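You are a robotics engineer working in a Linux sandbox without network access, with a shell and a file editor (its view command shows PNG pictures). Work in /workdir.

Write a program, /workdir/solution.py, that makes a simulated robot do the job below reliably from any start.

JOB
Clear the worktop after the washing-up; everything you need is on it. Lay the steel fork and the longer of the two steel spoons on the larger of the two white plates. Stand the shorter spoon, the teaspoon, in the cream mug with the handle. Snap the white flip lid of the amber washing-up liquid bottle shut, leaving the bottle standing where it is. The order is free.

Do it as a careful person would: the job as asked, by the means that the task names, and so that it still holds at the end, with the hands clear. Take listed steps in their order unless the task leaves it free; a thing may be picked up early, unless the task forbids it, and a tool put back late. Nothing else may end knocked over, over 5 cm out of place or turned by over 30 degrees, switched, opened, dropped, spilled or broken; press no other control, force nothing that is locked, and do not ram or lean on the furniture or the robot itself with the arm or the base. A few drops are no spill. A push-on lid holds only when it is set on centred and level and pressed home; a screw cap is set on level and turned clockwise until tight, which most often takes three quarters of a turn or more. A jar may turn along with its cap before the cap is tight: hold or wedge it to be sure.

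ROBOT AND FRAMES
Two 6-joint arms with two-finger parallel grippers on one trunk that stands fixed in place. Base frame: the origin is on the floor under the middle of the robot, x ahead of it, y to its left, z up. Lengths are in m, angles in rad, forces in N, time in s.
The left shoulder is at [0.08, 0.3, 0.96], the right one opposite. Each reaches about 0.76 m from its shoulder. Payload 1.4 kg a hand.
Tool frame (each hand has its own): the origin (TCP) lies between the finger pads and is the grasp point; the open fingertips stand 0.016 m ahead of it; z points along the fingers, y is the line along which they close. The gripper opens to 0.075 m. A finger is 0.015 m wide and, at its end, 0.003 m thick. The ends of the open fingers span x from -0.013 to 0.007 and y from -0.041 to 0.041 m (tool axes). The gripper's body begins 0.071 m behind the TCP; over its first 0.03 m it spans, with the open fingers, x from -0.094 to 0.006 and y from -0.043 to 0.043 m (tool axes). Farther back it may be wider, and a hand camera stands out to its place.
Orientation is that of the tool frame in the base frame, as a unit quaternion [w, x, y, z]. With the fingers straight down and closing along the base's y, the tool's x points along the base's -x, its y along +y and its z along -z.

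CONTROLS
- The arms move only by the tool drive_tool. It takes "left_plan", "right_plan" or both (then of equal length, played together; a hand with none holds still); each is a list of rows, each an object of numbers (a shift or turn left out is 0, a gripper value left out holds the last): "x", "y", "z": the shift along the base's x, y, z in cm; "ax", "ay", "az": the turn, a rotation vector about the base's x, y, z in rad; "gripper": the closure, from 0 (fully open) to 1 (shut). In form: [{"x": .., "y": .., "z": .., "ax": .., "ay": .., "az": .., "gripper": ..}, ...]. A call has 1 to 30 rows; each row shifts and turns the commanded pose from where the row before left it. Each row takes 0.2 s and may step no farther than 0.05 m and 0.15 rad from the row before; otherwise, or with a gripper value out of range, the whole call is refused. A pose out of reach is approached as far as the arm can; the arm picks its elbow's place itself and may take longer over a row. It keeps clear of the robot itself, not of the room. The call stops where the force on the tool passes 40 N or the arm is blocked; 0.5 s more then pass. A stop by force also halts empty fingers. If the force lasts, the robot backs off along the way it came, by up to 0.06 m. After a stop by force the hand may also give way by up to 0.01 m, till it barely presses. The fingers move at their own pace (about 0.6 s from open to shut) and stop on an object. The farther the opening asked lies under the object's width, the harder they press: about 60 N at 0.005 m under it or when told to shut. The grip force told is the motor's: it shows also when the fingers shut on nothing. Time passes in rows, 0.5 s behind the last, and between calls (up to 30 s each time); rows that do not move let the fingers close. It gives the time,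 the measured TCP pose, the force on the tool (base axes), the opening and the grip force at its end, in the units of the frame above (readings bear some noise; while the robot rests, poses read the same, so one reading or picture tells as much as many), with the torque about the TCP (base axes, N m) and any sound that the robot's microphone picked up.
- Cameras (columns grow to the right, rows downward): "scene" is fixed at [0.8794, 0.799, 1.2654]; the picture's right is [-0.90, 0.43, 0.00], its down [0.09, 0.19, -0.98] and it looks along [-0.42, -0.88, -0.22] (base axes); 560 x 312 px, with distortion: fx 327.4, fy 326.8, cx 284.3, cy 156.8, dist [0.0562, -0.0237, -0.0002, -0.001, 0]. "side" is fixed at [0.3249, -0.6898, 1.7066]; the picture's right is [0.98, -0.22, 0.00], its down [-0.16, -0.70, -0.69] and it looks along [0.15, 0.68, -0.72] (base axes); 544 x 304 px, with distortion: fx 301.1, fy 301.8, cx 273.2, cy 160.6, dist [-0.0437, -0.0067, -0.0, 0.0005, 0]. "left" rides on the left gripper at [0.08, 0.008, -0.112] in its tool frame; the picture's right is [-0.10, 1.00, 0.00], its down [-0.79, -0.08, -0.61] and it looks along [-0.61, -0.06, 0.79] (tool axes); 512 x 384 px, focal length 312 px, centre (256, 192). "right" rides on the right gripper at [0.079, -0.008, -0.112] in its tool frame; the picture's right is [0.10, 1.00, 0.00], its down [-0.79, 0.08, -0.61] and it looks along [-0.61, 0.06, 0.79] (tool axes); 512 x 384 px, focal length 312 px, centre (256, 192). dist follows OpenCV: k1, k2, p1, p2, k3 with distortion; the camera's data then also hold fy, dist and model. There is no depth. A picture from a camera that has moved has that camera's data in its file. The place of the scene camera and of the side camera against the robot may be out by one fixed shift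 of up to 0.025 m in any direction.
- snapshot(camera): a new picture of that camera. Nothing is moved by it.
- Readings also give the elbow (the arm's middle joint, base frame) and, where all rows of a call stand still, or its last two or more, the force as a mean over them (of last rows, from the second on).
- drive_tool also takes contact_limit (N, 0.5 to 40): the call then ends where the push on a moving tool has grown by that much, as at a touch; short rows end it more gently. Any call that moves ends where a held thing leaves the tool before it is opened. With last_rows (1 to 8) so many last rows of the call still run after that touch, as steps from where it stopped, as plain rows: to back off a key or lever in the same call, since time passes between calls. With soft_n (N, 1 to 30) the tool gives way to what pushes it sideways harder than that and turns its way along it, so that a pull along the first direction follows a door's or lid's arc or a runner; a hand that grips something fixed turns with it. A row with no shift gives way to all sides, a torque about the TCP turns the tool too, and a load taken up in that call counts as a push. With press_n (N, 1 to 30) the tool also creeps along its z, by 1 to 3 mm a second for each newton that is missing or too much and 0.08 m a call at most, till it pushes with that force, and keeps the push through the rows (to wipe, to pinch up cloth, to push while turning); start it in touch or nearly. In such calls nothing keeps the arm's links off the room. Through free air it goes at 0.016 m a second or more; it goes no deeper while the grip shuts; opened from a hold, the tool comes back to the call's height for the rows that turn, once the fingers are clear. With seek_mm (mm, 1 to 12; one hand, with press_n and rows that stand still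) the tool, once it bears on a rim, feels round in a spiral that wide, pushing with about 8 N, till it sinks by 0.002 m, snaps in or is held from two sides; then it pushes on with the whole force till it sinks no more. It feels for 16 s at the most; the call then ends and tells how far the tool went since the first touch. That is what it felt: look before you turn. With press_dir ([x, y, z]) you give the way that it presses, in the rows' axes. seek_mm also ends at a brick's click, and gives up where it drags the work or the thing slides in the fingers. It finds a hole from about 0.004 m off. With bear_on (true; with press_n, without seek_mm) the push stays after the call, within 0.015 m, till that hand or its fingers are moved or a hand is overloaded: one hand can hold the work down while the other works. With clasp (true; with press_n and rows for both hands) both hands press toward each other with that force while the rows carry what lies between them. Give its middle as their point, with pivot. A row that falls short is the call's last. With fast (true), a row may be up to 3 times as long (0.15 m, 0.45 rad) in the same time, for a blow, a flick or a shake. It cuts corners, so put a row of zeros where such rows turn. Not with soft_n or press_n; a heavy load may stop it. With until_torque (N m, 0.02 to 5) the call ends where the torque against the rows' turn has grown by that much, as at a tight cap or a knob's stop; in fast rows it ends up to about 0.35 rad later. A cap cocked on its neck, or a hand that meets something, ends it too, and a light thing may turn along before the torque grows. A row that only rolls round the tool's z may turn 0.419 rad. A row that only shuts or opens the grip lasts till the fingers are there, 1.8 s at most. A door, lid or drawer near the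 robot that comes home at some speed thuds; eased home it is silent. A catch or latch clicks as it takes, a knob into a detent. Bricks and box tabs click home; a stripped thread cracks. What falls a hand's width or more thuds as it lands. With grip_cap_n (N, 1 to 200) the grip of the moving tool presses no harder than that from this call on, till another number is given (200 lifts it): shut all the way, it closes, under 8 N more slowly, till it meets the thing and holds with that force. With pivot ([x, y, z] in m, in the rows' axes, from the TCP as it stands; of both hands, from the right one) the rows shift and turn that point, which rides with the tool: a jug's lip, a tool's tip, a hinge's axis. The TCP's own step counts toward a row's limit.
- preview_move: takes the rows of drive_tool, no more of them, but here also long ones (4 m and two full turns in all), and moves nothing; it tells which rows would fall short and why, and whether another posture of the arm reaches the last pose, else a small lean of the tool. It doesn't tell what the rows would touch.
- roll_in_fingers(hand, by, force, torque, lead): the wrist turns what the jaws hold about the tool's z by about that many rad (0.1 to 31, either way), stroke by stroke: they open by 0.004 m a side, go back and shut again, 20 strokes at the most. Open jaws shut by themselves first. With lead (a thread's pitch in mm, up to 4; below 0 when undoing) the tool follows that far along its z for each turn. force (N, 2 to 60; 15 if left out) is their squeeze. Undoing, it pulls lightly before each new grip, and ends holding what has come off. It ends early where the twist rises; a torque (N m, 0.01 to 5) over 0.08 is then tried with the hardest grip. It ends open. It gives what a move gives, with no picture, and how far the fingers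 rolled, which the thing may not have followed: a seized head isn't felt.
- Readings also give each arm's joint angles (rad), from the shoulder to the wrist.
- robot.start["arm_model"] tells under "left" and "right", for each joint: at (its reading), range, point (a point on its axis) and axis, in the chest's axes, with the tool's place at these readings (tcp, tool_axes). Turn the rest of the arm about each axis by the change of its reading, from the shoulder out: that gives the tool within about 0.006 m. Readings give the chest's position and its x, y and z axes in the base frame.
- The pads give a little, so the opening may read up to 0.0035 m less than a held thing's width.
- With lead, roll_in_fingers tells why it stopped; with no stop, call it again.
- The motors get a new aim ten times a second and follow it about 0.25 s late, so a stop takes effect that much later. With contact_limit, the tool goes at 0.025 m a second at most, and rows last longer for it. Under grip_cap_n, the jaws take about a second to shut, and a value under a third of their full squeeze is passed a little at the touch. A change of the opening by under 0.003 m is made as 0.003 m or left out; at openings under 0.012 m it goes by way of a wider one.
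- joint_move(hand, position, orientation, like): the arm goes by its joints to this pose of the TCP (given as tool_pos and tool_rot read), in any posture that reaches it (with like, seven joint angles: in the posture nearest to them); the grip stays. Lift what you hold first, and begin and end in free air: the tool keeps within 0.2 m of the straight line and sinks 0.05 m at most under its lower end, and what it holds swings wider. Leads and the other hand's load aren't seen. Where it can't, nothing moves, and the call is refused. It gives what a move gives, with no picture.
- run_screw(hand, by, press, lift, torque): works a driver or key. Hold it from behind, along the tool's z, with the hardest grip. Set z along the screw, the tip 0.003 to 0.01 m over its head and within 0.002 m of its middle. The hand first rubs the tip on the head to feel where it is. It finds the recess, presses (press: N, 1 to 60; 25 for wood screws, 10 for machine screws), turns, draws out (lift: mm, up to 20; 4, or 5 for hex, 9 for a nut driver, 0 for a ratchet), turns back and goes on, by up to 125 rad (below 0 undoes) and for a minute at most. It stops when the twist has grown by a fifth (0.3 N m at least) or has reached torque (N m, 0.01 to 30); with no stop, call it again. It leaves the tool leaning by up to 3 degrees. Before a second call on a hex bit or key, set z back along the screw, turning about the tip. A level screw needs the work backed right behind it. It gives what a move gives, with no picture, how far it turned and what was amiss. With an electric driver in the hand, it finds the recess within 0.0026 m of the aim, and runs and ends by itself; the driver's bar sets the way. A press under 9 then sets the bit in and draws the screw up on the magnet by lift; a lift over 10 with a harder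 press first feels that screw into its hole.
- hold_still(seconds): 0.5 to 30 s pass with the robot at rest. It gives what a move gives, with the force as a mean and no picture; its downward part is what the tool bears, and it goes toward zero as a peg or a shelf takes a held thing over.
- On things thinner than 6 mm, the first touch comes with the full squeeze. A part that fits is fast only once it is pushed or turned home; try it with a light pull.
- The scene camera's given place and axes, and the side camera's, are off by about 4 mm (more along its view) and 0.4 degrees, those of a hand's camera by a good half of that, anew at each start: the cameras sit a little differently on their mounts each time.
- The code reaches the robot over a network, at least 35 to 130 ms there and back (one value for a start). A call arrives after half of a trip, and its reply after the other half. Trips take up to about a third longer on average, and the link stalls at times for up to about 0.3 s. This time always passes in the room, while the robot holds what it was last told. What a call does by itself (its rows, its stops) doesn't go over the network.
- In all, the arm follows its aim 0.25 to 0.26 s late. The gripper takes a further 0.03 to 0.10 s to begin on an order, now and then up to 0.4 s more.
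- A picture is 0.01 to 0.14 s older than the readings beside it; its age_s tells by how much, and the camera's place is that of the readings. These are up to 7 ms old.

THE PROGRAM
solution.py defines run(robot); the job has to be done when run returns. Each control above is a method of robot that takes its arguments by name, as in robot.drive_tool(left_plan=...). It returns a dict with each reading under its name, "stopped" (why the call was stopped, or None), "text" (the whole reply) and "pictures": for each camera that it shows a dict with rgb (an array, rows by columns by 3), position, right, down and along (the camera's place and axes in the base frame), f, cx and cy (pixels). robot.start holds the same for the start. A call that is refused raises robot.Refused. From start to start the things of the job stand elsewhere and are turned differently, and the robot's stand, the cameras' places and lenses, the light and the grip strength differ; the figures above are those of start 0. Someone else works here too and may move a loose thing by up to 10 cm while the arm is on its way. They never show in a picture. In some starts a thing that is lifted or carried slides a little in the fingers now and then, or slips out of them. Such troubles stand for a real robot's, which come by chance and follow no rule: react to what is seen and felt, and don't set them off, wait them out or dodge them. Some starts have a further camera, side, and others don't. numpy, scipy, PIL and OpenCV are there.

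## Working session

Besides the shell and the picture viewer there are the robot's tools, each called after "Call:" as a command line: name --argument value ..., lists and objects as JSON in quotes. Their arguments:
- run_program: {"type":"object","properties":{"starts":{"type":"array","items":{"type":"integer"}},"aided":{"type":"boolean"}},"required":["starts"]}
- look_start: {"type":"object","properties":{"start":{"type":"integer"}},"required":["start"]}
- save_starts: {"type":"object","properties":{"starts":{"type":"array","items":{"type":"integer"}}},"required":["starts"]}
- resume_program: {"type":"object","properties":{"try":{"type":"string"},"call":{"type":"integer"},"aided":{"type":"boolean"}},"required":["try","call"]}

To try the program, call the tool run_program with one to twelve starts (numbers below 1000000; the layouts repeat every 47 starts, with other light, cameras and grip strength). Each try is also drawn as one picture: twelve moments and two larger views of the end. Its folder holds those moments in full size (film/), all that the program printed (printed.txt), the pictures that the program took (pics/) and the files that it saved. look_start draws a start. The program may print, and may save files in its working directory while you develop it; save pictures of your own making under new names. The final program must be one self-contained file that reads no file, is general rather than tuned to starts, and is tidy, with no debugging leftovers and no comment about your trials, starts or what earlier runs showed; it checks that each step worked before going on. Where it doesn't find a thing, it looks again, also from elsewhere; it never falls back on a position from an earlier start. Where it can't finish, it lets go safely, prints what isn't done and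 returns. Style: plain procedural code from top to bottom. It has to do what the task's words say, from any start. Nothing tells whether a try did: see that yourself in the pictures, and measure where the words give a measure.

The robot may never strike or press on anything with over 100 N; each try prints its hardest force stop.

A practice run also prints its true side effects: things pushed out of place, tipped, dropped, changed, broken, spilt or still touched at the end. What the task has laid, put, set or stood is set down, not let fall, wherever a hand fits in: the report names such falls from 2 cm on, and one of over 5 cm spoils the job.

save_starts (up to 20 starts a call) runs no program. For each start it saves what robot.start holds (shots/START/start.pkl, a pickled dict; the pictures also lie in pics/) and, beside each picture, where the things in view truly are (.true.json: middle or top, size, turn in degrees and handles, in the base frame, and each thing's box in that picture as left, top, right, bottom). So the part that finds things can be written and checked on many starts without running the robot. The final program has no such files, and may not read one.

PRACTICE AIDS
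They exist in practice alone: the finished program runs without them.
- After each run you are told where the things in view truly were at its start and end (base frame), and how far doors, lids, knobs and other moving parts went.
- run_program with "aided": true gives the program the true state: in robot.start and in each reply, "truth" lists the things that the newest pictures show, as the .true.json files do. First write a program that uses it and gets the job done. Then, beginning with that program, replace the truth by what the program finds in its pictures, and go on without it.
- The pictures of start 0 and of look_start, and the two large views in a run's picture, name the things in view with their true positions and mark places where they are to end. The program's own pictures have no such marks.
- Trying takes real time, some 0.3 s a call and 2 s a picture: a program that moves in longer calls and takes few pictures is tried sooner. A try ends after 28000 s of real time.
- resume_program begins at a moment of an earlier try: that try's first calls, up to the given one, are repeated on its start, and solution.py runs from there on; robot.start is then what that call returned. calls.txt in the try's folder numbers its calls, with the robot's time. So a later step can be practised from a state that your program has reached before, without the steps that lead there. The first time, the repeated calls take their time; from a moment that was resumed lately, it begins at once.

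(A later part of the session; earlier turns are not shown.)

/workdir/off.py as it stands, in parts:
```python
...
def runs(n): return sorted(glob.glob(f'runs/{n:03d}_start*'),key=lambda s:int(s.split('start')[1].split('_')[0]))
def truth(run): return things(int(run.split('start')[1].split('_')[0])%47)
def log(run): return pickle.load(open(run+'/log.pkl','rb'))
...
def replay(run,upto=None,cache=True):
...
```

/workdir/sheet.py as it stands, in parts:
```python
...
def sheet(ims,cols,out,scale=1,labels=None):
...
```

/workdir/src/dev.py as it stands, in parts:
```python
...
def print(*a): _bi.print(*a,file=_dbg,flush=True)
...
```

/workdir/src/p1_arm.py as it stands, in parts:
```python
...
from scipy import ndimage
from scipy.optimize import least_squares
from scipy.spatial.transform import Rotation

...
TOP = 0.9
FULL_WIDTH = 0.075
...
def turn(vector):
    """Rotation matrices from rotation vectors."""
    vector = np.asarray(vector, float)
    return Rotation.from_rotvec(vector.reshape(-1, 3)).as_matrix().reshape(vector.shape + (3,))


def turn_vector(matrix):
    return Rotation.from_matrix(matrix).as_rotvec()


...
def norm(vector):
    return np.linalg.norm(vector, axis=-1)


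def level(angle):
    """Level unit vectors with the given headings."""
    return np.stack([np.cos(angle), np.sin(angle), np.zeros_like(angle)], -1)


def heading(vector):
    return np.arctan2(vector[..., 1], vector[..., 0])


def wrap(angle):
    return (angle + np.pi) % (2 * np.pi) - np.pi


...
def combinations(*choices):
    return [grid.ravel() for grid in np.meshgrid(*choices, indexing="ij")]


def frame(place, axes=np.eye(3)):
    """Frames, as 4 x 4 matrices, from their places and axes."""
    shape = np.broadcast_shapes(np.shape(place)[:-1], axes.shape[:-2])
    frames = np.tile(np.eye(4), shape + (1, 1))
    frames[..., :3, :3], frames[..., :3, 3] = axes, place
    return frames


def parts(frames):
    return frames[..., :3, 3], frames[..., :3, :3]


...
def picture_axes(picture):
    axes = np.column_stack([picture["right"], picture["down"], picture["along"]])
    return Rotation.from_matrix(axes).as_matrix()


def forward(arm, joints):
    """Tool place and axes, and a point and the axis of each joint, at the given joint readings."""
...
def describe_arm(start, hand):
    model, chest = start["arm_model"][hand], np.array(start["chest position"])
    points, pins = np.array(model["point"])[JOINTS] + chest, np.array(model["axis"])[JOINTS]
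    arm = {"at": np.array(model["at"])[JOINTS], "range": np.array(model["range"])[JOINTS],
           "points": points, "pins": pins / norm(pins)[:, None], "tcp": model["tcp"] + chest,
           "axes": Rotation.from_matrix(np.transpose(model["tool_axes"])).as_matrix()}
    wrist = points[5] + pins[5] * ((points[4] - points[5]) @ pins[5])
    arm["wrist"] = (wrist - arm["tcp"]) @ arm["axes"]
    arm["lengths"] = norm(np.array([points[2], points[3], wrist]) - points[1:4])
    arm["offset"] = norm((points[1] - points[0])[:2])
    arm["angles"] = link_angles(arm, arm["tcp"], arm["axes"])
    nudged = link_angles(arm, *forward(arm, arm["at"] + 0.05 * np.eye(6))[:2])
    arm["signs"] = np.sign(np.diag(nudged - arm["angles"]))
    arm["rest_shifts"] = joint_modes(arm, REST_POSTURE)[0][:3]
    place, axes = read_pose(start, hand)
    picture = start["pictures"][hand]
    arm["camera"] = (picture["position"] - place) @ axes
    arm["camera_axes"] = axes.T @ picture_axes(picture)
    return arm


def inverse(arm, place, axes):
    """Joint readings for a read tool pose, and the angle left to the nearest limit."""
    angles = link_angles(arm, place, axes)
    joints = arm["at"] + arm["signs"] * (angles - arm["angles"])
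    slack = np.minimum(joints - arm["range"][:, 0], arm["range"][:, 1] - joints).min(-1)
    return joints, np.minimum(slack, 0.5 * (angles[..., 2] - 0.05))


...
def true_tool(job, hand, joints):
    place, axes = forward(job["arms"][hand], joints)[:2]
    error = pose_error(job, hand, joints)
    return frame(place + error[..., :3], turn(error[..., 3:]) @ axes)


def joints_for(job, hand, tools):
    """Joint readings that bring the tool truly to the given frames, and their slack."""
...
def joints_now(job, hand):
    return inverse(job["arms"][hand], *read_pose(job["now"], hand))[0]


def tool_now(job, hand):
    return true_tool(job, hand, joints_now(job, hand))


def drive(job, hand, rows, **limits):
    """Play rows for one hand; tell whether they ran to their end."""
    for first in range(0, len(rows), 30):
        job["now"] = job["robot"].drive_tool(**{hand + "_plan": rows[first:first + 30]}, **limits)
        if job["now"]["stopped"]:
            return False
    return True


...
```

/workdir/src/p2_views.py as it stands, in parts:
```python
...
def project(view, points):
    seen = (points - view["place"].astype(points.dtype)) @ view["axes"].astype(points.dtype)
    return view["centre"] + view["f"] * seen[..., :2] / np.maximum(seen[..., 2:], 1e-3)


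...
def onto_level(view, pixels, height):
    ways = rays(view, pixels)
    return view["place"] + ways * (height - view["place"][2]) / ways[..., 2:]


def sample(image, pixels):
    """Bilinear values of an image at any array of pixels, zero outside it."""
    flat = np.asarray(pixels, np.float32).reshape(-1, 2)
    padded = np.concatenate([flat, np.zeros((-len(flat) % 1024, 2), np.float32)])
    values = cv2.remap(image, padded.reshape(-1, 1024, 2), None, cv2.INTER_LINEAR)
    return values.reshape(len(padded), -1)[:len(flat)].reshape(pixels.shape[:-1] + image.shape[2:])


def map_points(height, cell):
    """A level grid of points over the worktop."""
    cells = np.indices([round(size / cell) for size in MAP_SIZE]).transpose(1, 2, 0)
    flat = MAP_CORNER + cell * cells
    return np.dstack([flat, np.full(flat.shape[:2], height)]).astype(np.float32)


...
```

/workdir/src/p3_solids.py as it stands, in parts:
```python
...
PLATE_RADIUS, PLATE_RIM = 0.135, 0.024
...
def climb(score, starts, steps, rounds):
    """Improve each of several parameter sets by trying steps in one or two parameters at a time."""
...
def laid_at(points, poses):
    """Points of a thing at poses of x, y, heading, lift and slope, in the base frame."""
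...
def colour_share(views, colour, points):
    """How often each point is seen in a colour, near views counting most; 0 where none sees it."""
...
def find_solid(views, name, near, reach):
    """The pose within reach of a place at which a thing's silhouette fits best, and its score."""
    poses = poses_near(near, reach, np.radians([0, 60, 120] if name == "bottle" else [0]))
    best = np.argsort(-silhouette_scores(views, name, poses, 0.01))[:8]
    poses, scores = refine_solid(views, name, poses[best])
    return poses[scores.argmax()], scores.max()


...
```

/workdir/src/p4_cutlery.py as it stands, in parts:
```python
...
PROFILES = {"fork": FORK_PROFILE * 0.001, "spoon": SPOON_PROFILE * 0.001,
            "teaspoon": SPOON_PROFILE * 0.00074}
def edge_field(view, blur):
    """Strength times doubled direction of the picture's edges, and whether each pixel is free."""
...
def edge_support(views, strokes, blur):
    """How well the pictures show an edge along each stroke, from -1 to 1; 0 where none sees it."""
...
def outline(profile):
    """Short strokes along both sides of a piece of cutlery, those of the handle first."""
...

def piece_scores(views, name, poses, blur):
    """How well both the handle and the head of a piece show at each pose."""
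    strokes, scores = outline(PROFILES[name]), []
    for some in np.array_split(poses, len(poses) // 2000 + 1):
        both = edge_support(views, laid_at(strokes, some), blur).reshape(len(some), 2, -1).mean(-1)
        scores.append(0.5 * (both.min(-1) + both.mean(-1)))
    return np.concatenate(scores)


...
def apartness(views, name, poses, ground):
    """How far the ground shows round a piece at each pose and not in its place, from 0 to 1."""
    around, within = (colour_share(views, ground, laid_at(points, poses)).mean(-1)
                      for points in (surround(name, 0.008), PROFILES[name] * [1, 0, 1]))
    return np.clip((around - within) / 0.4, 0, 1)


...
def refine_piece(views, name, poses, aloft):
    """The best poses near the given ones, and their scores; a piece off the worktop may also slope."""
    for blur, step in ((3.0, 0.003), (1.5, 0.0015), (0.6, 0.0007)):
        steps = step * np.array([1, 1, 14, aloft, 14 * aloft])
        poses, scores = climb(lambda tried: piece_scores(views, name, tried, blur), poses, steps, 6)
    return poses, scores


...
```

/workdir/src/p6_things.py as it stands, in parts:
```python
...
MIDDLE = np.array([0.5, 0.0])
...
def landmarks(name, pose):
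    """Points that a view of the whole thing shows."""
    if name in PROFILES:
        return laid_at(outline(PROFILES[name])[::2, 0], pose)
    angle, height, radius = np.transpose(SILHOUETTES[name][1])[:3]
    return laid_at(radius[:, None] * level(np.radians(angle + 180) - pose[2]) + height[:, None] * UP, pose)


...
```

```bash
cd /workdir && cat src/x_pick.py src/x_lid.py src/dev.py off.py t11.py t5.py t7.py
```

```text
np.set_printoptions(suppress=True,linewidth=200,precision=4)
def st(job,hand,tag,tool=None):
    n=job['now'];t=tool_now(job,hand)
    print(tag,'tip',((carried(t,FINGERTIP[None])[0]-[0,0,TOP])*1000).round(1),'' if tool is None else ('err',((t-tool)[:3,3]*1000).round(1),np.degrees(turn_vector(t[:3,:3]@tool[:3,:3].T)).round(1)),'F',n[hand+'_contact_force'],'w',n[hand+'_width'],n[hand+'_grasp_force'],n['stopped'],'t',n['time_s'],[l for l in n['text'].split('\n') if 'ound' in l or 'hear' in l])
def tr(job,name):
    t=job['robot'].truth.get(name);print('   truth',name,t and (t['centre'],t.get('yaw'),t.get('tilt'),t.get('foot_top_z')))
def run(robot):
    job=begin(robot);V=survey(job)
    for n in ('plate','mug','bottle','spray','fork','spoon','teaspoon'): note(job,n,V)
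    for name in ('spoon','fork','teaspoon'):
        G=(mug_goals if name=='teaspoon' else plate_goals)(job,name)
        P,C=plans(job,name,G);i,j=np.unravel_index(C.argmin(),C.shape)
        if not P[i]: print('no plan');continue
        hand,grasp=P[i];print('==',name,hand,grasp[:3].round(2).tolist());tr(job,name)
        park(job,HANDS[hand=='left'])
        tool=piece_frame(job['things'][name]['pose'])@grasp
        print(travel(job,hand,backed(tool,HOVER)));set_width(job,hand,FULL_WIDTH);st(job,hand,'hover',backed(tool,HOVER))
        ok=confirm(job,name,look(job,hand));tr(job,name)
        if not ok: continue
        tool=piece_frame(job['things'][name]['pose'])@grasp
        set_width(job,hand,NARROW);near=backed(tool,.016)
        move_through(job,hand,[near]);st(job,hand,'near',near)
        settle(job,hand,near[:3,3]);st(job,hand,'settled',near);look(job,hand)
        for d in (.01,.004,.003,.003):
            shift(job,hand,d*tool[:3,2]);st(job,hand,'down',tool)
        set_width(job,hand,0);st(job,hand,'shut',tool);look(job,hand);tr(job,name)
        shift(job,hand,(CARRY+.004)*UP);st(job,hand,'lift',raised(tool,CARRY));look(job,hand);tr(job,name)
        over,end=G[0][j]@grasp,G[1][j]@grasp
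        if name=='teaspoon': print(travel(job,hand,over,(name,np.linalg.inv(grasp))))
        else: move_through(job,hand,[over])
        st(job,hand,'over',over);settle(job,hand,over[:3,3]);look(job,hand);tr(job,name);robot.snapshot(camera='scene')
        move_through(job,hand,[end],.01);st(job,hand,'end',end);settle(job,hand,end[:3,3]);st(job,hand,'end',end);look(job,hand);tr(job,name);print(G[1][j][:3,3])
        set_width(job,hand,NARROW);st(job,hand,'open',end)
        move_through(job,hand,[backed(end,HOVER)]);set_width(job,hand,FULL_WIDTH);v=look(job,hand);tr(job,name)
        if name!='teaspoon':
            e=G[1][j];job['things'][name]={'pose':np.r_[e[:2,3],heading(e[:3,0]),.015,-.03],'views':[]};confirm(job,name,v)
        set_width(job,hand,0)
    for hand in HANDS: park(job,hand)

LN='flip lid of the washing-up liquid'
def run(robot):
    job=begin(robot);V=survey(job)
    for n in ('plate','mug','bottle','spray'): note(job,n,V)
    t=robot.truth[LN];d=np.cross(UP,t['axis']);d/=norm(d);hinge=np.array(t['pivot']);cap=hinge+.016*d
    hand='left' if cap[1]>0 else 'right'
    pts=cap+np.array([[0,.03,.04],[0,-.03,.04],[0,.04,-.06],[0,-.04,-.06],[0,0,.04],[0,0,0],[0,0,-.19]])
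    for h in (HANDS[hand=='left'],hand):
        vs=[]
        for k in range(2): vs.append(look_at(job,h,pts,vs))
        if h!=hand: park(job,h)
    t=robot.truth[LN];d=np.cross(UP,t['axis']);d/=norm(d);hinge=np.array(t['pivot']);cap=hinge+.016*d
    out=heading(cap-job['arms'][hand]['points'][0]);c=d@level(out)
    A=np.array([[-.022,.026],[0,.026],[.012,.023],[.021,.017],[.026,.008]])
    C=np.array([[-.010,.039],[.004,.034],[.012,.028],[.02,.02],[.024,.008]])
    P=C if c<-.6 else A
    tips=hinge+P[:,:1]*d+P[:,1:]*UP+.006*(level(out)-c*d)
    tips=np.vstack([np.r_[(tips[0]-.07*level(out))[:2],hinge[2]+.046],np.r_[tips[0,:2],hinge[2]+.044],tips])
    tools=[]
    for tip in tips:
        p=np.radians(np.arange(25,-20,-1.));ax=tool_axes(out,np.pi/2-p);F=frame(tip-ax@[.007,0,.016],ax)
        k=(joints_for(job,hand,F)[1]>.06).argmax();tools.append(F[k]);print('pitch',np.degrees(p[k]))
    print(hand,'c',c,'cap',cap,job['things']['bottle']['pose'])
    def L(tag,tool):
        st(job,hand,tag,tool);t=robot.truth[LN];print('      lid',t['now'],((t['pivot']-hinge)*1000).round())
    travel(job,hand,tools[0]);settle(job,hand,tools[0][:3,3]);look(job,hand);L('pre',tools[0])
    for k,tool in enumerate(tools[1:]):
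        move_through(job,hand,[tool],.008);L('p%d'%k,tool)
        if k in(0,5): look(job,hand)
    for k in range(9):
        shift(job,hand,-.004*UP);L('press',tools[-1])
        if 'click' in job['now']['text']: print(job['now']['text'][:1500],list(job['now']));break
    look(job,hand)
    shift(job,hand,(.004*k+.02)*UP);L('up',tools[-1])
    move_through(job,hand,[tools[0]]);look(job,hand);L('back',tools[0])
    look_at(job,hand,pts);park(job,hand)

import pickle as _pk, time as _tm, traceback as _tb
class _Rec:
    def __init__(s, r): s.r=r; s.start=r.start; s.Refused=r.Refused; s.log=[('start',{},dict(r.start))]; s.truth={}; s._t(r.start)
    def _t(s,o):
        for t in o.get('truth',[]):
            if 'centre' in t: s.truth[t['name']]=t
    def __getattr__(s, n):
        def f(**k):
            o=getattr(s.r,n)(**k); s.log.append((n,k,o)); s._t(o); return o
        return f
_run=run
def run(robot):
    r=_Rec(robot)
    try: _run(r)
    finally: _pk.dump(r.log,open('log.pkl','wb'))
import builtins as _bi
_dbg=open('dbg.txt','w')
np.set_printoptions(suppress=True,linewidth=200,precision=4)
def print(*a): _bi.print(*a,file=_dbg,flush=True)
def st(job,hand,tag,tool=None):
    n=job['now'];t=tool_now(job,hand)
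    print(tag,'tip',((carried(t,FINGERTIP[None])[0]-[0,0,TOP])*1000).round(1),*(() if tool is None else ('err',((t-tool)[:3,3]*1000).round(1),np.degrees(turn_vector(t[:3,:3]@tool[:3,:3].T)).round(1))),'F',n[hand+'_contact_force'],'w',n[hand+'_width'],n[hand+'_grasp_force'],n['stopped'] or '',{k:v for k,v in n.items() if 'sound' in k or 'hear' in k} or '')
def tr(job,name):
    t=job['robot'].truth.get(name);print('   truth',name,t and (t['centre'],t.get('yaw'),t.get('tilt'),t.get('foot_top_z')))
import pickle,glob,os,sys,cv2,time,numpy as np
from sheet import sheet
from summ import things
np.set_printoptions(suppress=True,linewidth=200,precision=3)
for _f in sorted(glob.glob('/workdir/src/p*.py')): exec(compile(open(_f).read(),_f,'exec'))
def runs(n): return sorted(glob.glob(f'runs/{n:03d}_start*'),key=lambda s:int(s.split('start')[1].split('_')[0]))
def truth(run): return things(int(run.split('start')[1].split('_')[0])%47)
def log(run): return pickle.load(open(run+'/log.pkl','rb'))
class Fake:
    def snapshot(s,camera): return s.o
def replay(run,upto=None,cache=True):
    f=f'{run}/job{upto}.pkl'
    if cache and os.path.exists(f): return pickle.load(open(f,'rb'))
    L=log(run);r=Fake();r.start=L[0][2]
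    job={"robot": r, "now": r.start, "views": [], "ties": [], "things":{}, "arms": {h: describe_arm(r.start, h) for h in HANDS}}
    for i,(n,k,o) in enumerate(L):
        if n=='snapshot':
            if k['camera'] in HANDS:
                r.o=o;look(job,k['camera'])['call']=i
                if upto and len(job['views'])>=upto: break
        elif 'left_tool_pos' in o: job['now']={a:b for a,b in o.items() if a!='pictures'}
    job['robot']=None
    for v in job['views']: del v['speckle']
    if cache: pickle.dump(job,open(f,'wb'))
    return job
from off import *
import off
from t7 import lid,mugc
from t5 import tpose
st=pickle.load(open('shots/0/start.pkl','rb'))
def tjob(s):
    T=things(s);job={"now":st,"arms":{h:describe_arm(st,h) for h in HANDS},"things":{}}
    for n,k in(('fork','fork'),('spoon','spoon'),('teaspoon','teaspoon'),('plate','dinner plate'),('spray','spray bottle')): job['things'][n]={'pose':tpose(T[k])}
    m=np.r_[mugc(T)[:2],np.radians(T['mug']['yaw']),0,0]
    job['things']['mug']={'pose':m,'handle':laid_at(MUG_HANDLE,m)[-1:]};job['things']['bottle']={'pose':np.r_[lid(T)[0][:2],0,0,0]}
    return job
def gdesc(g):
    z=g[:3,2];f=g[0,0]>0;return f"{'B' if f else 'H'} t{np.degrees(np.arcsin(z[0]*(-1 if f else 1))):.0f} b{np.degrees(np.arcsin(g[2,1])):.0f}"
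if __name__=='__main__':
  for s in (map(int,sys.argv[1:]) if sys.argv[1:] else range(37)):
    job=tjob(s);o=f'{s}';t0=time.time()
    for n in ('spoon','fork','teaspoon'):
        G=mug_goals(job,n) if n=='teaspoon' else plate_goals(job,n)
        P,C=plans(job,n,G);i,j=np.unravel_index(C.argmin(),C.shape);b=P[i]
        o+=f" | {b[0][0]} {gdesc(b[1])} s{b[1][0,3]*1000:.0f} {C.min():.1f}" if b else ' | none'
        if b and n!='teaspoon':
            e=G[1][j];job['things'][n]['pose']=np.r_[e[:2,3],heading(e[:3,0]),.016,-.03]
    print(o,round(time.time()-t0))
from off import *
import off
def tpose(t): return np.array([*t['centre'][:2],np.radians(t['yaw']),0,0])
if __name__=='__main__':
  for run in runs(int(sys.argv[1])):
    job=replay(run);T=truth(run);V=job['views'];o=run[14:];t0=time.time()
    for n in PROFILES:
        p,s=find_piece(V,n,np.array([.5,0]),1);tp=tpose(T[n]);P,S=off.DBG
        S=S*(norm(P[:,:2]-tp[:2])>.02)
        o+=f" | {((p-tp)[:2]*1000).round()} {np.degrees(wrap(p[2]-tp[2])):.0f} {s:.2f} ({S.max():.2f} {P[S.argmax(),:2].round(2)})"
    print(o,round(time.time()-t0))
from off import *
def mugc(T):
    t=T['mug'];return np.array(t['centre'])-.019*level(np.radians(t['yaw']))
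def lid(T):
    t=T['flip lid of the washing-up liquid'];d=np.array(t['handles'][0])-t['pivot'];a=np.array(t['axis']);c=np.cross(UP,a);c/=norm(c)
    assert c@d>0
    return np.array(t['pivot'])+.016*c,heading(c)
if __name__=='__main__':
  ims=[]
  for r in runs(6):
    job=replay(r);T=truth(r);V=job['views']
    W={}
    for h in HANDS:
        px=[(sample(cv2.blur(V[a]['rgb'],(7,7)),p)) for a,b,p,o in job['ties'] if V[a]['hand']==h]
        W[h]=np.median(np.concatenate(px),0)
    o=f"{r[14:]} {W['left']} {W['right']}"
    for n,c,vs in(('mug',[*mugc(T)[:2],.95],V[7:]),('amber',[*lid(T)[0][:2],.915],V),('teal',[*T['spray bottle']['centre'][:2],.915],V[:7]),('plate',T['dinner plate']['centre'],V)):
        L=[]
        for v in vs:
            u=project(v,np.array([c]))
            if sample(v['free'],u)[0]==255:
                x=np.log((sample(v['rgb'],u)[0]+10.)/(W[v['hand']]+10));L.append([x[1],x[0]-x[1],x[1]-x[2]])
        o+=f" {n} {np.median(L,0).round(2) if L else None}"
    print(o)
    for k in (4,12):
        v=V[k];ims.append(v['rgb'][::-1,::-1,::-1][80:])
  sheet(ims,4,'v/a.png',.8)
```

```bash
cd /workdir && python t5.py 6
```

```text
0 | [-2. -3.] 0 0.65 (0.54 [0.49 0.32]) | [-0. -3.] 2 0.74 (0.47 [0.52 0.31]) | [2. 1.] 1 0.72 (0.53 [0.52 0.31]) 7
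2 | [ 1. -1.] -0 0.82 (0.42 [0.3  0.23]) | [ 2. -2.] 1 0.60 (0.47 [0.44 0.26]) | [0. 1.] 0 0.75 (0.55 [0.44 0.25]) 7
3 | [ 2. -1.] -1 0.76 (0.46 [0.42 0.13]) | [2. 1.] -1 0.66 (0.50 [0.56 0.13]) | [ 1. -0.] -0 0.72 (0.57 [0.56 0.13]) 6
6 | [-5.  1.] 0 0.62 (0.44 [0.45 0.21]) | [-2.  2.] 1 0.66 (0.36 [0.47 0.35]) | [1. 0.] 1 0.78 (0.45 [0.44 0.2 ]) 6
10 | [ 1. -3.] -0 0.82 (0.45 [0.41 0.48]) | [ 3. -1.] -1 0.71 (0.53 [0.52 0.36]) | [2. 1.] -2 0.73 (0.60 [0.53 0.36]) 6
16 | [-2. -2.] 0 0.63 (0.43 [0.45 0.34]) | [ 2. -1.] -1 0.70 (0.49 [0.47 0.46]) | [ 3. -0.] 1 0.73 (0.49 [0.45 0.35]) 6
19 | [1. 1.] 0 0.86 (0.46 [0.49 0.12]) | [ 1. -2.] 2 0.74 (0.47 [0.42 0.15]) | [ 5. -1.] 1 0.77 (0.58 [0.42 0.16]) 6
23 | [-9. -4.] -1 0.50 (0.38 [0.44 0.49]) | [-1. -3.] 2 0.59 (0.31 [0.63 0.44]) | [0. 2.] 0 0.44 (0.41 [0.45 0.48]) 6
25 | [-2. -1.] 0 0.83 (0.43 [0.35 0.55]) | [-0. -1.] 1 0.67 (0.43 [ 0.45 -0.04]) | [3. 0.] -1 0.67 (0.48 [0.46 0.47]) 6
27 | [ 1. -1.] -1 0.76 (0.43 [0.58 0.42]) | [ 0. -6.] 0 0.59 (0.43 [ 0.4  -0.28]) | [ 1. -1.] -1 0.77 (0.57 [0.58 0.42]) 6
31 | [-5. -2.] -0 0.68 (0.37 [0.34 0.32]) | [ 1. -3.] -0 0.69 (0.33 [0.54 0.21]) | [1. 0.] 0 0.75 (0.50 [0.34 0.32]) 6
35 | [-1. -0.] 0 0.78 (0.47 [0.44 0.48]) | [-1. -1.] 1 0.75 (0.35 [0.35 0.47]) | [1. 1.] 1 0.72 (0.50 [0.44 0.47]) 6
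```

```bash
cd /workdir && ls runs runs/007_start0* && cat runs/007_start0*/dbg.txt 2>/dev/null | head -5; cat t12.py; cat summ.py sheet.py
```

```text
runs:
003_start0
004_start0
005_start5
005_start8
006_start0
006_start10
006_start16
006_start19
006_start2
006_start23
006_start25
006_start27
006_start3
006_start31
006_start35
006_start6
007_start0
007_start1
007_start31
008_start2
008_start27
008_start3
008_start36

runs/007_start0:
calls.txt
film
film.png
log.pkl
pics
printed.txt
solution.py
from off import *
def track(run,hand):
    L=log(run);st=L[0][2];arm=describe_arm(st,hand);p,a=read_pose(st,hand);out=[]
    for i,(n,k,o) in enumerate(L):
        if n=='drive_tool':
            rows=k.get(hand+'_plan',[]);Q=[inverse(arm,p,a)[0]]
            for r in rows:
                p=p+np.array([r.get(c,0) for c in 'xyz'])/100;a=turn([r.get(c,0) for c in('ax','ay','az')])@a;Q.append(inverse(arm,p,a)[0])
            if rows and o['stopped']: p,a=read_pose(o,hand)
            out.append((i,len(rows),np.array(Q),inverse(arm,*read_pose(o,hand))[0],read_pose(o,hand)[0]-p,o['time_s']))
    return out
if __name__=='__main__':
  for run,lo,hi in(('runs/008_start2',44,67),('runs/008_start3',50,66),('runs/007_start31',106,137)):
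    print(run)
    for i,n,Q,m,e,t in track(run,'right'):
        if lo<=i<=hi: print(i,n,t,'dq',np.degrees(Q[-1]-Q[0]).round(1),'err',np.degrees(m-Q[-1]).round(2),(e*1000).round(1))
import json,glob,pickle,sys,os
import numpy as np
def things(s):
    T={}
    for f in glob.glob(f'shots/{s}/pics/*.true.json'):
        for t in json.load(open(f))['things']:
            if 'centre' in t: T[t['name']]=t
    return T
if __name__=='__main__':
  for s in sorted(int(x) for x in os.listdir('shots')):
    if s<int(sys.argv[1]): continue
    T=things(s)
    st=pickle.load(open(f'shots/{s}/start.pkl','rb'))
    o=f"{s} {len(st['pictures'])} "
    for n,k in [('dinner plate','P'),('fork','F'),('spoon','S'),('teaspoon','T'),('mug','M'),('spray bottle','Sp'),('flip lid of the washing-up liquid','L')]:
        t=T.get(n)
        if t: o+=f"{k}({t['centre'][0]*100:.0f},{t['centre'][1]*100:.0f},{t.get('yaw',np.degrees(np.arctan2(*t.get('axis',[0,0])[1::-1]))):.0f}) "
    print(o,np.round(st['left_tool_pos'],2),np.round(st['right_tool_pos'],2),T.get('flip lid of the washing-up liquid',{}).get('now'))
import sys,cv2,numpy as np
def sheet(ims,cols,out,scale=1,labels=None):
    ims=[cv2.imread(i) if isinstance(i,str) else i for i in ims]
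    ims=[cv2.resize(i,None,fx=scale,fy=scale,interpolation=cv2.INTER_CUBIC if scale>1 else cv2.INTER_AREA) for i in ims]
    h=max(i.shape[0] for i in ims);w=max(i.shape[1] for i in ims)
    rows=(len(ims)+cols-1)//cols
    S=np.zeros((rows*h,cols*w,3),np.uint8)
    for k,i in enumerate(ims):
        i=i.copy()
        if labels: cv2.putText(i,str(labels[k]),(3,14),0,.5,(0,255,255),1)
        S[k//cols*h:k//cols*h+i.shape[0],k%cols*w:k%cols*w+i.shape[1]]=i
    cv2.imwrite(out,S)
if __name__=='__main__':
    sheet(sys.argv[4:],int(sys.argv[2]),sys.argv[1],float(sys.argv[3]),[s.replace('shots/','').replace('pics/','')[-28:] for s in sys.argv[4:]])
```

```bash
cd /workdir && cat > t15.py <<'EOF'
from off import *
import off
ims=[];labs=[]
for run in runs(7):
    job=replay(run);V=job['views'];L=log(run)
    T={}
    tt={}
    for i,(n,k,o) in enumerate(L):
        for t in o.get('truth',[]):
            if 'centre' in t: T[t['name']]=t
        tt[i]=dict(T)
    print(run,len(V))
    for k,v in enumerate(V[12:],12):
        t=tt[v['call']];o=f"{k} {v['hand'][0]} z{v['tool'][2]-TOP:.3f}"
        for n in ('spoon','fork'):
            c=np.array(t[n]['centre']);pl=np.array(t['dinner plate']['centre'])
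            if norm((c-pl)[:2])<.08 and c[2]<.93:
                p0=np.array([[*c[:2],np.radians(t[n]['yaw']),.0125,-.07]])
                p,s=refine_piece([v],n,p0,True);seen=sample(v['free'],project(v,landmarks(n,p[0]))).mean()/255
                o+=f" | {n} {((p-p0)[0]*1000).round()} s{s[0]:.2f} seen{seen:.2f} ap{apartness([v],n,p,'white')[0]:.2f}"
        if '|' in o: print(o);ims.append(v['rgb'][::-1,::-1,::-1][80:]);labs.append(run[14:]+' %d'%k)
print(len(ims));sheet(ims[:16],4,'v/a.png',.8,labs)
EOF
python t15.py
```

```text
runs/007_start0 33
17 l z0.035 | spoon [ 10.  -1. -73. -17. 231.] s0.26 seen0.46 ap0.21
18 l z0.092 | spoon [ -1.   1. -53.  -2. 116.] s0.26 seen0.88 ap1.00
19 l z0.089 | spoon [0. 0. 0. 0. 0.] s0.00 seen0.00 ap0.00
20 l z0.033 | spoon [0. 0. 0. 0. 0.] s0.00 seen0.00 ap0.00
21 l z0.020 | spoon [0. 0. 0. 0. 0.] s0.00 seen0.00 ap0.00
22 l z0.058 | spoon [0. 0. 0. 0. 0.] s0.00 seen0.00 ap0.00
23 l z0.059 | spoon [0. 0. 0. 0. 0.] s0.00 seen0.00 ap0.00
24 l z0.028 | spoon [  1.   0.   0.  -6. -32.] s0.17 seen0.59 ap0.72
25 l z0.095 | spoon [ -4.   0.   0.   5. -31.] s0.26 seen0.64 ap1.00
26 r z0.073 | spoon [ 16.  -6. 199.   6.  63.] s0.08 seen0.43 ap0.17
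27 r z0.025 | spoon [   3.   -7. -241.   22.  175.] s0.07 seen0.18 ap0.00
28 r z0.018 | spoon [  10.   -8. -220.   17.  133.] s0.06 seen0.18 ap0.00
29 r z0.046 | spoon [ -1. -10.  52.   8.  84.] s0.00 seen0.07 ap0.18
30 r z0.215 | spoon [0. 0. 0. 0. 0.] s0.00 seen0.00 ap0.00
31 r z0.116 | spoon [0. 0. 0. 0. 0.] s0.00 seen0.00 ap0.00
32 r z0.174 | spoon [0. 0. 0. 0. 0.] s0.00 seen0.00 ap0.00
runs/007_start1 33
17 l z0.032 | spoon [  0.   0.   0.  -4. -84.] s0.13 seen0.39 ap0.53
18 l z0.100 | spoon [  2.   0.   0.  -5. -94.] s0.23 seen0.79 ap0.56
19 l z0.072 | spoon [0. 0. 0. 0. 0.] s0.00 seen0.00 ap0.00
20 l z0.028 | spoon [0. 0. 0. 0. 0.] s0.00 seen0.00 ap0.00
21 l z0.021 | spoon [0. 0. 0. 0. 0.] s0.00 seen0.00 ap0.00
22 l z0.054 | spoon [0. 0. 0. 0. 0.] s0.00 seen0.00 ap0.00
23 l z0.059 | spoon [  0.   0. -10.  -3. -11.] s0.23 seen0.75 ap0.28
24 l z0.035 | spoon [  3.   5. -32.  -4.  31.] s0.27 seen0.89 ap0.09 | fork [   4.   -4. -125.  -15.  302.] s0.26 seen0.79 ap0.27
25 l z0.070 | spoon [  4.   0.   0.  -4. 115.] s0.35 seen1.00 ap0.09 | fork [  4.   0.   0.  -6. -10.] s0.37 seen0.89 ap0.20
26 r z0.090 | spoon [0. 0. 0. 0. 0.] s0.00 seen0.00 ap0.00 | fork [ 3. -2. 84.  6. 21.] s0.02 seen0.03 ap0.18
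27 r z0.032 | spoon [0. 0. 0. 0. 0.] s0.00 seen0.00 ap0.00 | fork [0. 0. 0. 0. 0.] s0.00 seen0.00 ap0.00
28 r z0.017 | spoon [0. 0. 0. 0. 0.] s0.00 seen0.00 ap0.00 | fork [0. 0. 0. 0. 0.] s0.00 seen0.00 ap0.00
29 r z0.055 | spoon [0. 0. 0. 0. 0.] s0.00 seen0.00 ap0.00 | fork [ 13.  -4. 147. -16. 144.] s0.02 seen0.32 ap0.18
30 r z0.214 | spoon [0. 0. 0. 0. 0.] s0.00 seen0.00 ap0.00 | fork [0. 0. 0. 0. 0.] s0.00 seen0.00 ap0.00
31 r z0.113 | spoon [0. 0. 0. 0. 0.] s0.00 seen0.00 ap0.00 | fork [0. 0. 0. 0. 0.] s0.00 seen0.00 ap0.00
32 r z0.134 | spoon [0. 0. 0. 0. 0.] s0.00 seen0.00 ap0.00 | fork [0. 0. 0. 0. 0.] s0.00 seen0.00 ap0.00
runs/007_start31 33
17 l z0.032 | spoon [ 5.  0. 31. -5. 94.] s0.08 seen0.21 ap0.00
18 l z0.084 | spoon [-3. -2. 10. -2. 22.] s0.33 seen0.86 ap0.90
19 l z0.070 | spoon [  3.   2. -31.   5.  74.] s0.03 seen0.14 ap0.17
20 l z0.029 | spoon [0. 0. 0. 0. 0.] s0.00 seen0.00 ap0.00
21 l z0.021 | spoon [0. 0. 0. 0. 0.] s0.00 seen0.00 ap0.00
22 l z0.059 | spoon [0. 0. 0. 0. 0.] s0.00 seen0.00 ap0.00
23 l z0.056 | spoon [  0.   0. -21.  -5. -42.] s0.24 seen0.75 ap1.00
24 l z0.028 | spoon [-5. -2. 42. -9. 53.] s0.29 seen0.86 ap0.04 | fork [  2.  -3.   0. -22. 144.] s0.26 seen0.46 ap0.43
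25 l z0.083 | spoon [-2.  1.  0. -9. 74.] s0.20 seen0.64 ap0.98 | fork [  3.   0.  10. -10. -53.] s0.29 seen0.75 ap0.58
26 r z0.094 | spoon [-3.  0. 62. -2. 31.] s0.20 seen0.65 ap0.29 | fork [ -4.   8. 200. -13. 199.] s0.39 seen0.83 ap0.20
27 r z0.032 | spoon [  6.  -6. 122. -24.  84.] s0.06 seen0.36 ap0.06 | fork [ 6. -1. 63.  1.  0.] s0.14 seen0.50 ap0.18
28 r z0.017 | spoon [0. 0. 0. 0. 0.] s0.00 seen0.00 ap0.00 | fork [ -5.   5. 199.  -6. 105.] s0.13 seen0.39 ap0.54
29 r z0.054 | spoon [  4.   0. 136.   0.  94.] s0.07 seen0.32 ap0.00 | fork [  0.   0.  11.  -3. -20.] s0.31 seen0.85 ap0.10
30 r z0.207 | spoon [0. 0. 0. 0. 0.] s0.00 seen0.00 ap0.00 | fork [0. 0. 0. 0. 0.] s0.00 seen0.00 ap0.00
31 r z0.106 | spoon [0. 0. 0. 0. 0.] s0.00 seen0.00 ap0.00 | fork [0. 0. 0. 0. 0.] s0.00 seen0.00 ap0.00
32 r z0.121 | spoon [0. 0. 0. 0. 0.] s0.00 seen0.00 ap0.00 | fork [0. 0. 0. 0. 0.] s0.00 seen0.00 ap0.00
48
```

```bash
cd /workdir && cat > t16.py <<'EOF'
from off import *
ims=[];labs=[]
for run in runs(7):
    job=replay(run);V=job['views']
    for k in (18,25,32):
        ims.append(V[k]['rgb'][::-1,::-1,::-1]);labs.append(run[14:]+' %d'%k)
sheet(ims,3,'v/a.png',1,labs)
EOF
python t16.py
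```

```text
(no output)
```

View /workdir/v/a.png

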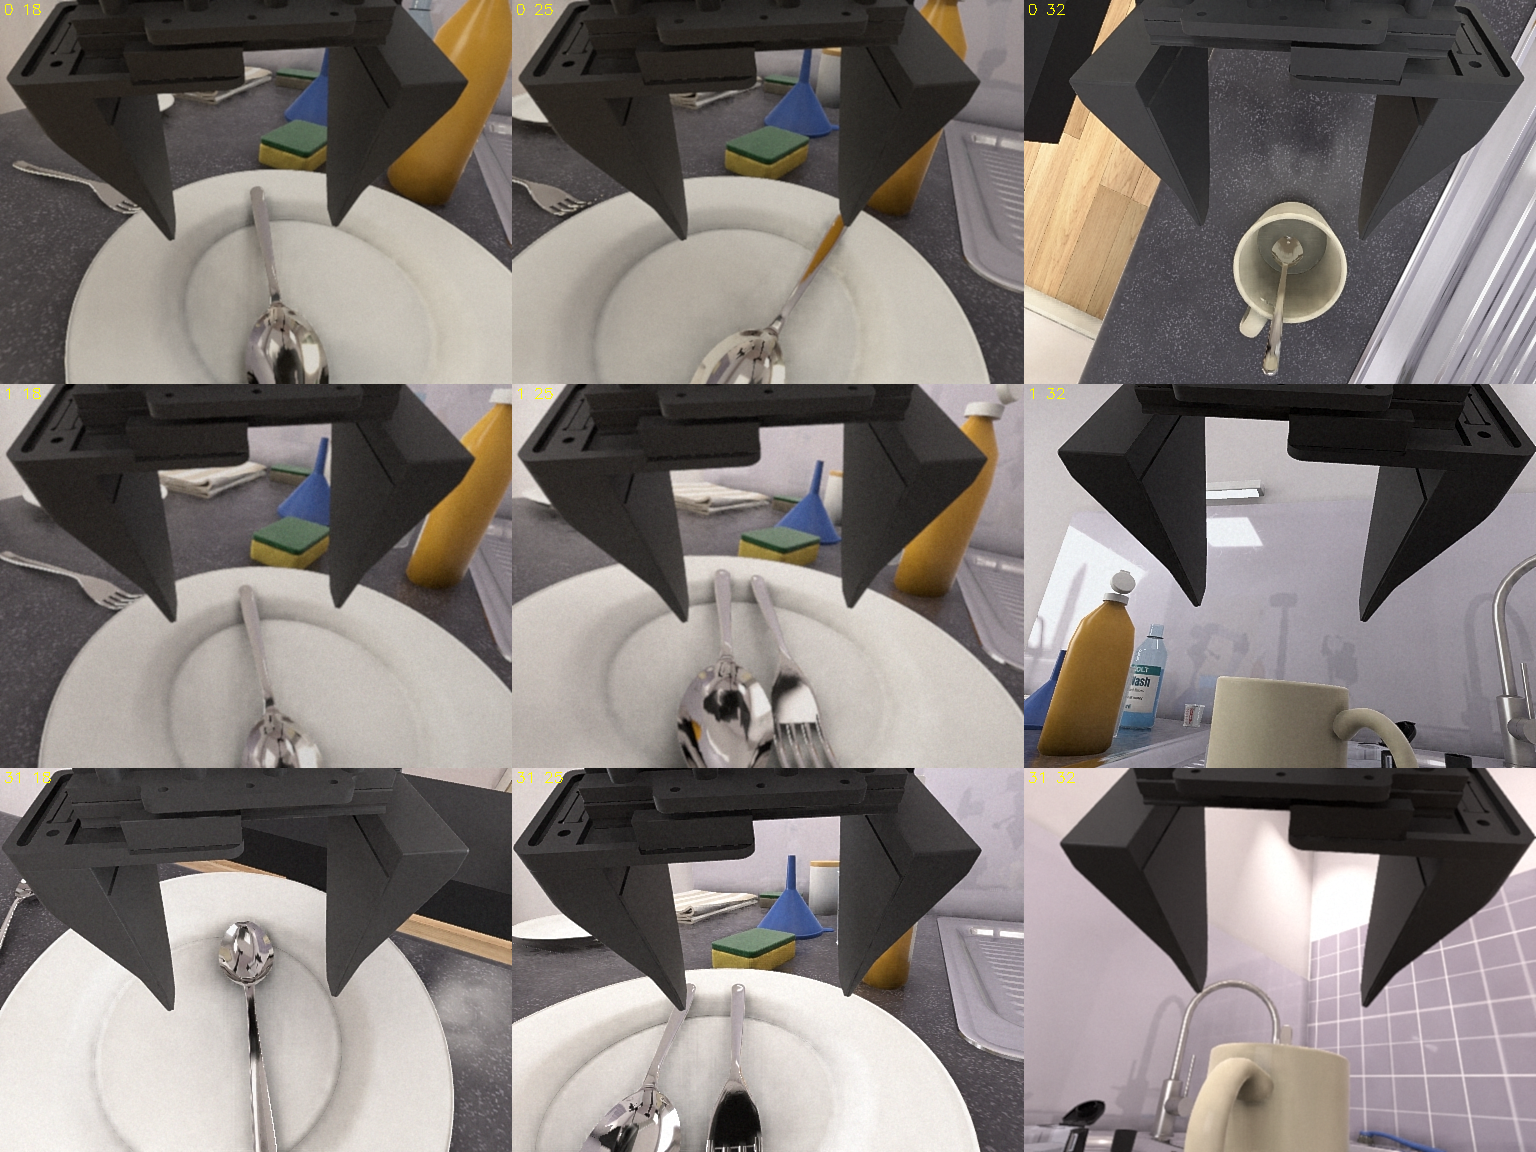

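```bash
cd /workdir && cp -r src src_old1 && python - <<'EOF'
import re
p='src/p1_arm.py';s=open(p).read()
s=s.replace("from scipy.optimize import least_squares\n","")
s=s.replace('''    arm["camera_axes"] = axes.T @ picture_axes(picture)
    return arm
''','''    arm["camera_axes"] = axes.T @ picture_axes(picture)
    arm["aim"] = inverse(arm, place, axes)[0]
    return arm
''')
i=s.index("def drive(job")
s=s[:i]+'''def drive(job, hand, rows):
    """Play rows for one hand; tell whether they ran to their end."""
    for first in range(0, len(rows), 30):
        job["now"] = job["robot"].drive_tool(**{hand + "_plan": rows[first:first + 30]})
        job["clicks"] += "click" in str(job["now"].get("heard"))
        if job["now"]["stopped"]:
            job["arms"][hand]["aim"] = joints_now(job, hand)
            return False
    return True


def follow(job, hand, postures, step):
    """Command one set of joint readings after another, easing in and out, in rows of at most a step."""
    arm = job["arms"][hand]
    path = np.concatenate(np.linspace([arm["aim"], *postures[:-1]], postures, 5, axis=1))
    places, axes = forward(arm, path)[:2]
    efforts = np.max([norm(np.diff(places, axis=0)), np.abs(np.diff(path, axis=0)).max(-1) / 6,
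                      norm(turn_vector(axes[1:] @ np.swapaxes(axes[:-1], 1, 2))) / 4], axis=0)
    done = np.r_[0, np.cumsum(efforts + 1e-9)]
    count = np.arange(int(done[-1] / step) + 4)
    pace = np.cumsum(np.min([count / 2, (count[::-1] + 1) / 4, np.ones(len(count))], axis=0))
    marks = np.column_stack([np.interp(pace / pace[-1], done / done[-1], joint) for joint in path.T])
    places, axes = forward(arm, marks)[:2]
    steps = np.hstack([100 * np.diff(places, axis=0),
                       turn_vector(axes[1:] @ np.swapaxes(axes[:-1], 1, 2))])
    arm["aim"] = path[-1]
    return drive(job, hand, [dict(zip(("x", "y", "z", "ax", "ay", "az"), row)) for row in steps.tolist()])


def move_to(job, hand, tool, step=0.015):
    """Drive the tool straight to a true frame."""
    (here, facing), (place, axes) = parts(true_tool(job, hand, job["arms"][hand]["aim"])), parts(tool)
    share = np.linspace(0.1, 1, 10)[:, None]
    way = frame(here + share * (place - here), turn(share * turn_vector(axes @ facing.T)) @ facing)
    return follow(job, hand, joints_for(job, hand, way)[0], step)


def shift(job, hand, offset, step=0.008):
    """Shift the commanded pose without turning it."""
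    return move_to(job, hand, frame(offset) @ true_tool(job, hand, job["arms"][hand]["aim"]), step)


def creep(job, hand, tool):
    """Slowly command as much more as the soft joints stand away from a true frame nearby."""
    rest = joints_for(job, hand, tool)[0] - joints_now(job, hand)
    return follow(job, hand, [job["arms"][hand]["aim"] + rest], 0.005)


def settle(job, hand, tool):
    """Make up for what the soft joints have left of the way to a true frame; tell whether it is near."""
    for _ in range(3):
        if 0.0015 < norm(parts(tool_now(job, hand) - tool)[0]) < 0.03:
            creep(job, hand, tool)
    return norm(parts(tool_now(job, hand) - tool)[0]) < 0.008


def set_width(job, hand, width):
    drive(job, hand, [{"gripper": 1 - width / FULL_WIDTH}, {}])
    return job["now"][hand + "_width"]
'''
open(p,'w').write(s)

p='src/p4_cutlery.py';s=open(p).read()
i=s.index("def piece_scores")
s=s[:i]+'''def ground(job, points):
    """How high the plate stands over the worktop under each point."""
    if "plate" not in job["things"]:
        return np.zeros(points.shape[:-1])
    out = norm(points[..., :2] - job["things"]["plate"]["pose"][:2])
    return np.interp(out, [0.07, 0.092, PLATE_RADIUS], [0.006, 0.0185, PLATE_RIM], right=0)


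def resting(job, name, poses):
    """The poses with the lift and slope at which a piece rests there on the worktop or the plate."""
    profile, slopes = PROFILES[name], np.arange(-20, 21) * 0.015
    poses = np.pad(poses[:, :3], ((0, 0), (0, 2)))
    underside = np.maximum(profile[:, 2] - 0.6 * profile[:, 1], 0)
    needs = ground(job, laid_at(profile * [1, 0, 0], poses)) - underside
    lifts = (needs[:, None] - slopes[:, None] * profile[:, 0]).max(-1)
    poses[:, 3], poses[:, 4] = lifts.min(-1), slopes[lifts.argmin(-1)]
    return poses


def piece_scores(job, views, name, poses, blur):
    """How well both the handle and the head of a piece show at each pose."""
    strokes, scores = outline(PROFILES[name]), []
    for some in np.array_split(poses, len(poses) // 2000 + 1):
        support = edge_support(views, laid_at(strokes, resting(job, name, some)), blur)
        both = support.reshape(len(some), 2, -1).mean(-1)
        scores.append(0.5 * (both.min(-1) + both.mean(-1)))
    return np.concatenate(scores)


def surround(name, margin):
    """Points all round a piece of cutlery."""
    side = PROFILES[name] + [0, margin, 0]
    side[[0, -1]] += [[-margin, -margin, 0], [margin, -margin, 0]]
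    return np.vstack([side, side * [1, -1, 1]])


def openness(job, views, points):
    """How surely each point lies over the plate or the bare worktop."""
    return np.maximum(colour_share(views, "bare", points), ground(job, points) > 0)


def apartness(job, views, name, poses):
    """How far a piece at each pose is set off from its ground and from the other pieces, from 0 to 1."""
    spines = laid_at(PROFILES[name] * [1, 0, 1], poses)
    around = openness(job, views, laid_at(surround(name, 0.008), poses)).mean(-1)
    apart = np.clip((around - colour_share(views, "bare", spines).mean(-1)) / 0.4, 0, 1)
    for other in PROFILES.keys() & job["things"].keys() - {name}:
        taken = laid_at(outline(PROFILES[other])[:, 0], job["things"][other]["pose"])
        apart *= KDTree(taken[:, :2]).query(spines[..., :2])[0].mean(-1) > 0.009
    return apart


def handle_spots(job, views, near, reach):
    """Places and headings, seen from above, where edges on the ground run one way for a stretch."""
    points = map_points(TOP + 0.006, 0.003)
    points[..., 2] += ground(job, points)
    total, weight = 0, 1.0
    for view in views:
        pixels = project(view, points)
        field = sample(edge_field(view, 1.5), pixels)
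        edge = field[..., 0] + 1j * field[..., 1]
        ahead = onto_level(view, pixels + level(np.angle(edge) / 2)[..., :2], points[..., 2:])
        nearness = norm(points - view["place"]) ** -2
        total += nearness * np.abs(edge) * np.exp(2j * heading(ahead - points))
        weight += nearness * field[..., 2]
    fused = ndimage.gaussian_filter(total / weight, 1.5) * (norm(points[..., :2] - near[:2]) < reach)
    fused *= ndimage.uniform_filter(openness(job, views, points), 13)
    best = np.argsort(-np.abs(fused), axis=None)[:min(3500, (np.abs(fused) > 0.06).sum() + 1)]
    return points.reshape(-1, 3)[best], np.angle(fused).ravel()[best] / 2


def refine_piece(job, views, name, poses):
    """The best poses near the given ones, and their scores."""
    for blur, step in ((3.0, 0.003), (1.5, 0.0015), (0.6, 0.0007)):
        poses, scores = climb(lambda tried: piece_scores(job, views, name, tried, blur), poses,
                              step * np.array([1, 1, 14, 0, 0]), 6)
    return resting(job, name, poses), scores


def find_piece(job, views, name, near, reach):
    """The pose within reach of a place at which a piece's outline fits best, and its score."""
    spots, ways = handle_spots(job, views, near, reach)
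    pick, flip, swing = combinations(np.arange(len(spots)), [0, np.pi], np.radians([-8, 0, 8]))
    facing = ways[pick] + flip + swing
    middles = spots[pick] + 0.45 * PROFILES[name][-1, 0] * level(facing)
    poses = resting(job, name, np.column_stack([middles[:, :2], facing]))
    scores = piece_scores(job, views, name, poses, 3.0) * (0.5 + apartness(job, views, name, poses))
    poses, starts = poses[np.argsort(-scores)], []
    while len(poses) and len(starts) < 30:
        starts.append(poses[0])
        apart = norm(poses[:, :2] - poses[0, :2]) + 0.05 * np.abs(wrap(poses[:, 2] - poses[0, 2]))
        poses = poses[apart > 0.025]
    poses, scores = refine_piece(job, views, name, np.array(starts))
    scores *= apartness(job, views, name, poses)
    global DBG; DBG = poses, scores  #DBG
    return poses[scores.argmax()], scores.max()
'''
open(p,'w').write(s)
p='src/p1_arm.py';s=open(p).read()
s=s.replace("from scipy.spatial.transform","from scipy.spatial import KDTree\nfrom scipy.spatial.transform")
open(p,'w').write(s)
EOF
cat > t5.py <<'EOF'
from off import *
import off
def tpose(t): return np.array([*t['centre'][:2],np.radians(t['yaw']),0,0])
if __name__=='__main__':
  for run in runs(int(sys.argv[1])):
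    job=replay(run);T=truth(run);V=job['views'][:14 if sys.argv[1]=='6' else 12];o=run[14:];t0=time.time()
    job['things']={'plate':{'pose':find_solid(V,'plate',MIDDLE,1)[0]}}
    for n in ('spoon','fork','teaspoon'):
        p,s=find_piece(job,V,n,np.array([.5,0]),1);tp=tpose(T[n]);P,S=off.DBG;job['things'][n]={'pose':p}
        S=S*(norm(P[:,:2]-tp[:2])>.05)
        o+=f" | {((p-tp)[:2]*1000).round()} {np.degrees(wrap(p[2]-tp[2])):.0f} {s:.2f} ({S.max():.2f} {P[S.argmax(),:2].round(2)})"
    print(o,round(time.time()-t0))
EOF
python t5.py 6
```

```text
0 | [-0. -3.] 2 0.74 (0.38 [0.6  0.13]) | [-2. -2.] 0 0.64 (0.34 [ 0.45 -0.17]) | [2. 1.] 1 0.72 (0.52 [0.63 0.11]) 10
2 | [ 2. -2.] 1 0.60 (0.47 [0.44 0.26]) | [ 1. -1.] -0 0.82 (0.42 [0.3  0.23]) | [0. 1.] 0 0.75 (0.46 [0.56 0.06]) 10
3 | [2. 1.] -1 0.66 (0.50 [0.56 0.13]) | [ 2. -1.] -1 0.76 (0.37 [ 0.62 -0.14]) | [ 1. -0.] -0 0.72 (0.51 [ 0.63 -0.1 ]) 11
6 | [-2.  2.] 1 0.66 (0.36 [0.47 0.35]) | [-5.  1.] 0 0.62 (0.38 [ 0.41 -0.34]) | [ 1. -0.] 0 0.78 (0.46 [ 0.58 -0.03]) 10
10 | [ 3. -1.] -1 0.71 (0.53 [0.52 0.36]) | [ 1. -3.] 0 0.82 (0.43 [ 0.54 -0.12]) | [2. 1.] -1 0.73 (0.52 [0.6  0.05]) 10
16 | [ 2. -1.] -1 0.70 (0.49 [0.47 0.46]) | [-2. -2.] 0 0.63 (0.34 [0.62 0.05]) | [ 2. -0.] 2 0.73 (0.50 [0.63 0.11]) 11
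19 | [ 1. -2.] 2 0.74 (0.47 [0.42 0.15]) | [1. 1.] 0 0.86 (0.40 [ 0.41 -0.49]) | [ 5. -1.] 1 0.77 (0.50 [ 0.63 -0.18]) 10
23 | [-1. -3.] 1 0.58 (0.39 [0.64 0.24]) | [-9. -4.] -1 0.50 (0.46 [0.63 0.11]) | [ 26. 218.] -86 0.50 (0.50 [0.64 0.16]) 11
25 | [-0. -1.] 1 0.67 (0.43 [ 0.45 -0.04]) | [-2. -1.] 0 0.83 (0.38 [0.57 0.16]) | [2. 0.] -1 0.67 (0.49 [0.58 0.19]) 11
27 | [ 0. -6.] 0 0.59 (0.43 [ 0.4  -0.28]) | [ 1. -1.] -1 0.76 (0.40 [ 0.61 -0.01]) | [ 1. -0.] -0 0.77 (0.52 [0.63 0.11]) 11
31 | [ 1. -3.] -0 0.69 (0.35 [0.55 0.08]) | [-5. -2.] -0 0.68 (0.34 [0.57 0.02]) | [1. 0.] 0 0.75 (0.46 [0.58 0.05]) 11
35 | [-1. -1.] 1 0.75 (0.35 [0.35 0.47]) | [-1. -0.] 0 0.78 (0.40 [0.3  0.23]) | [1. 1.] 1 0.72 (0.46 [0.58 0.19]) 12
```

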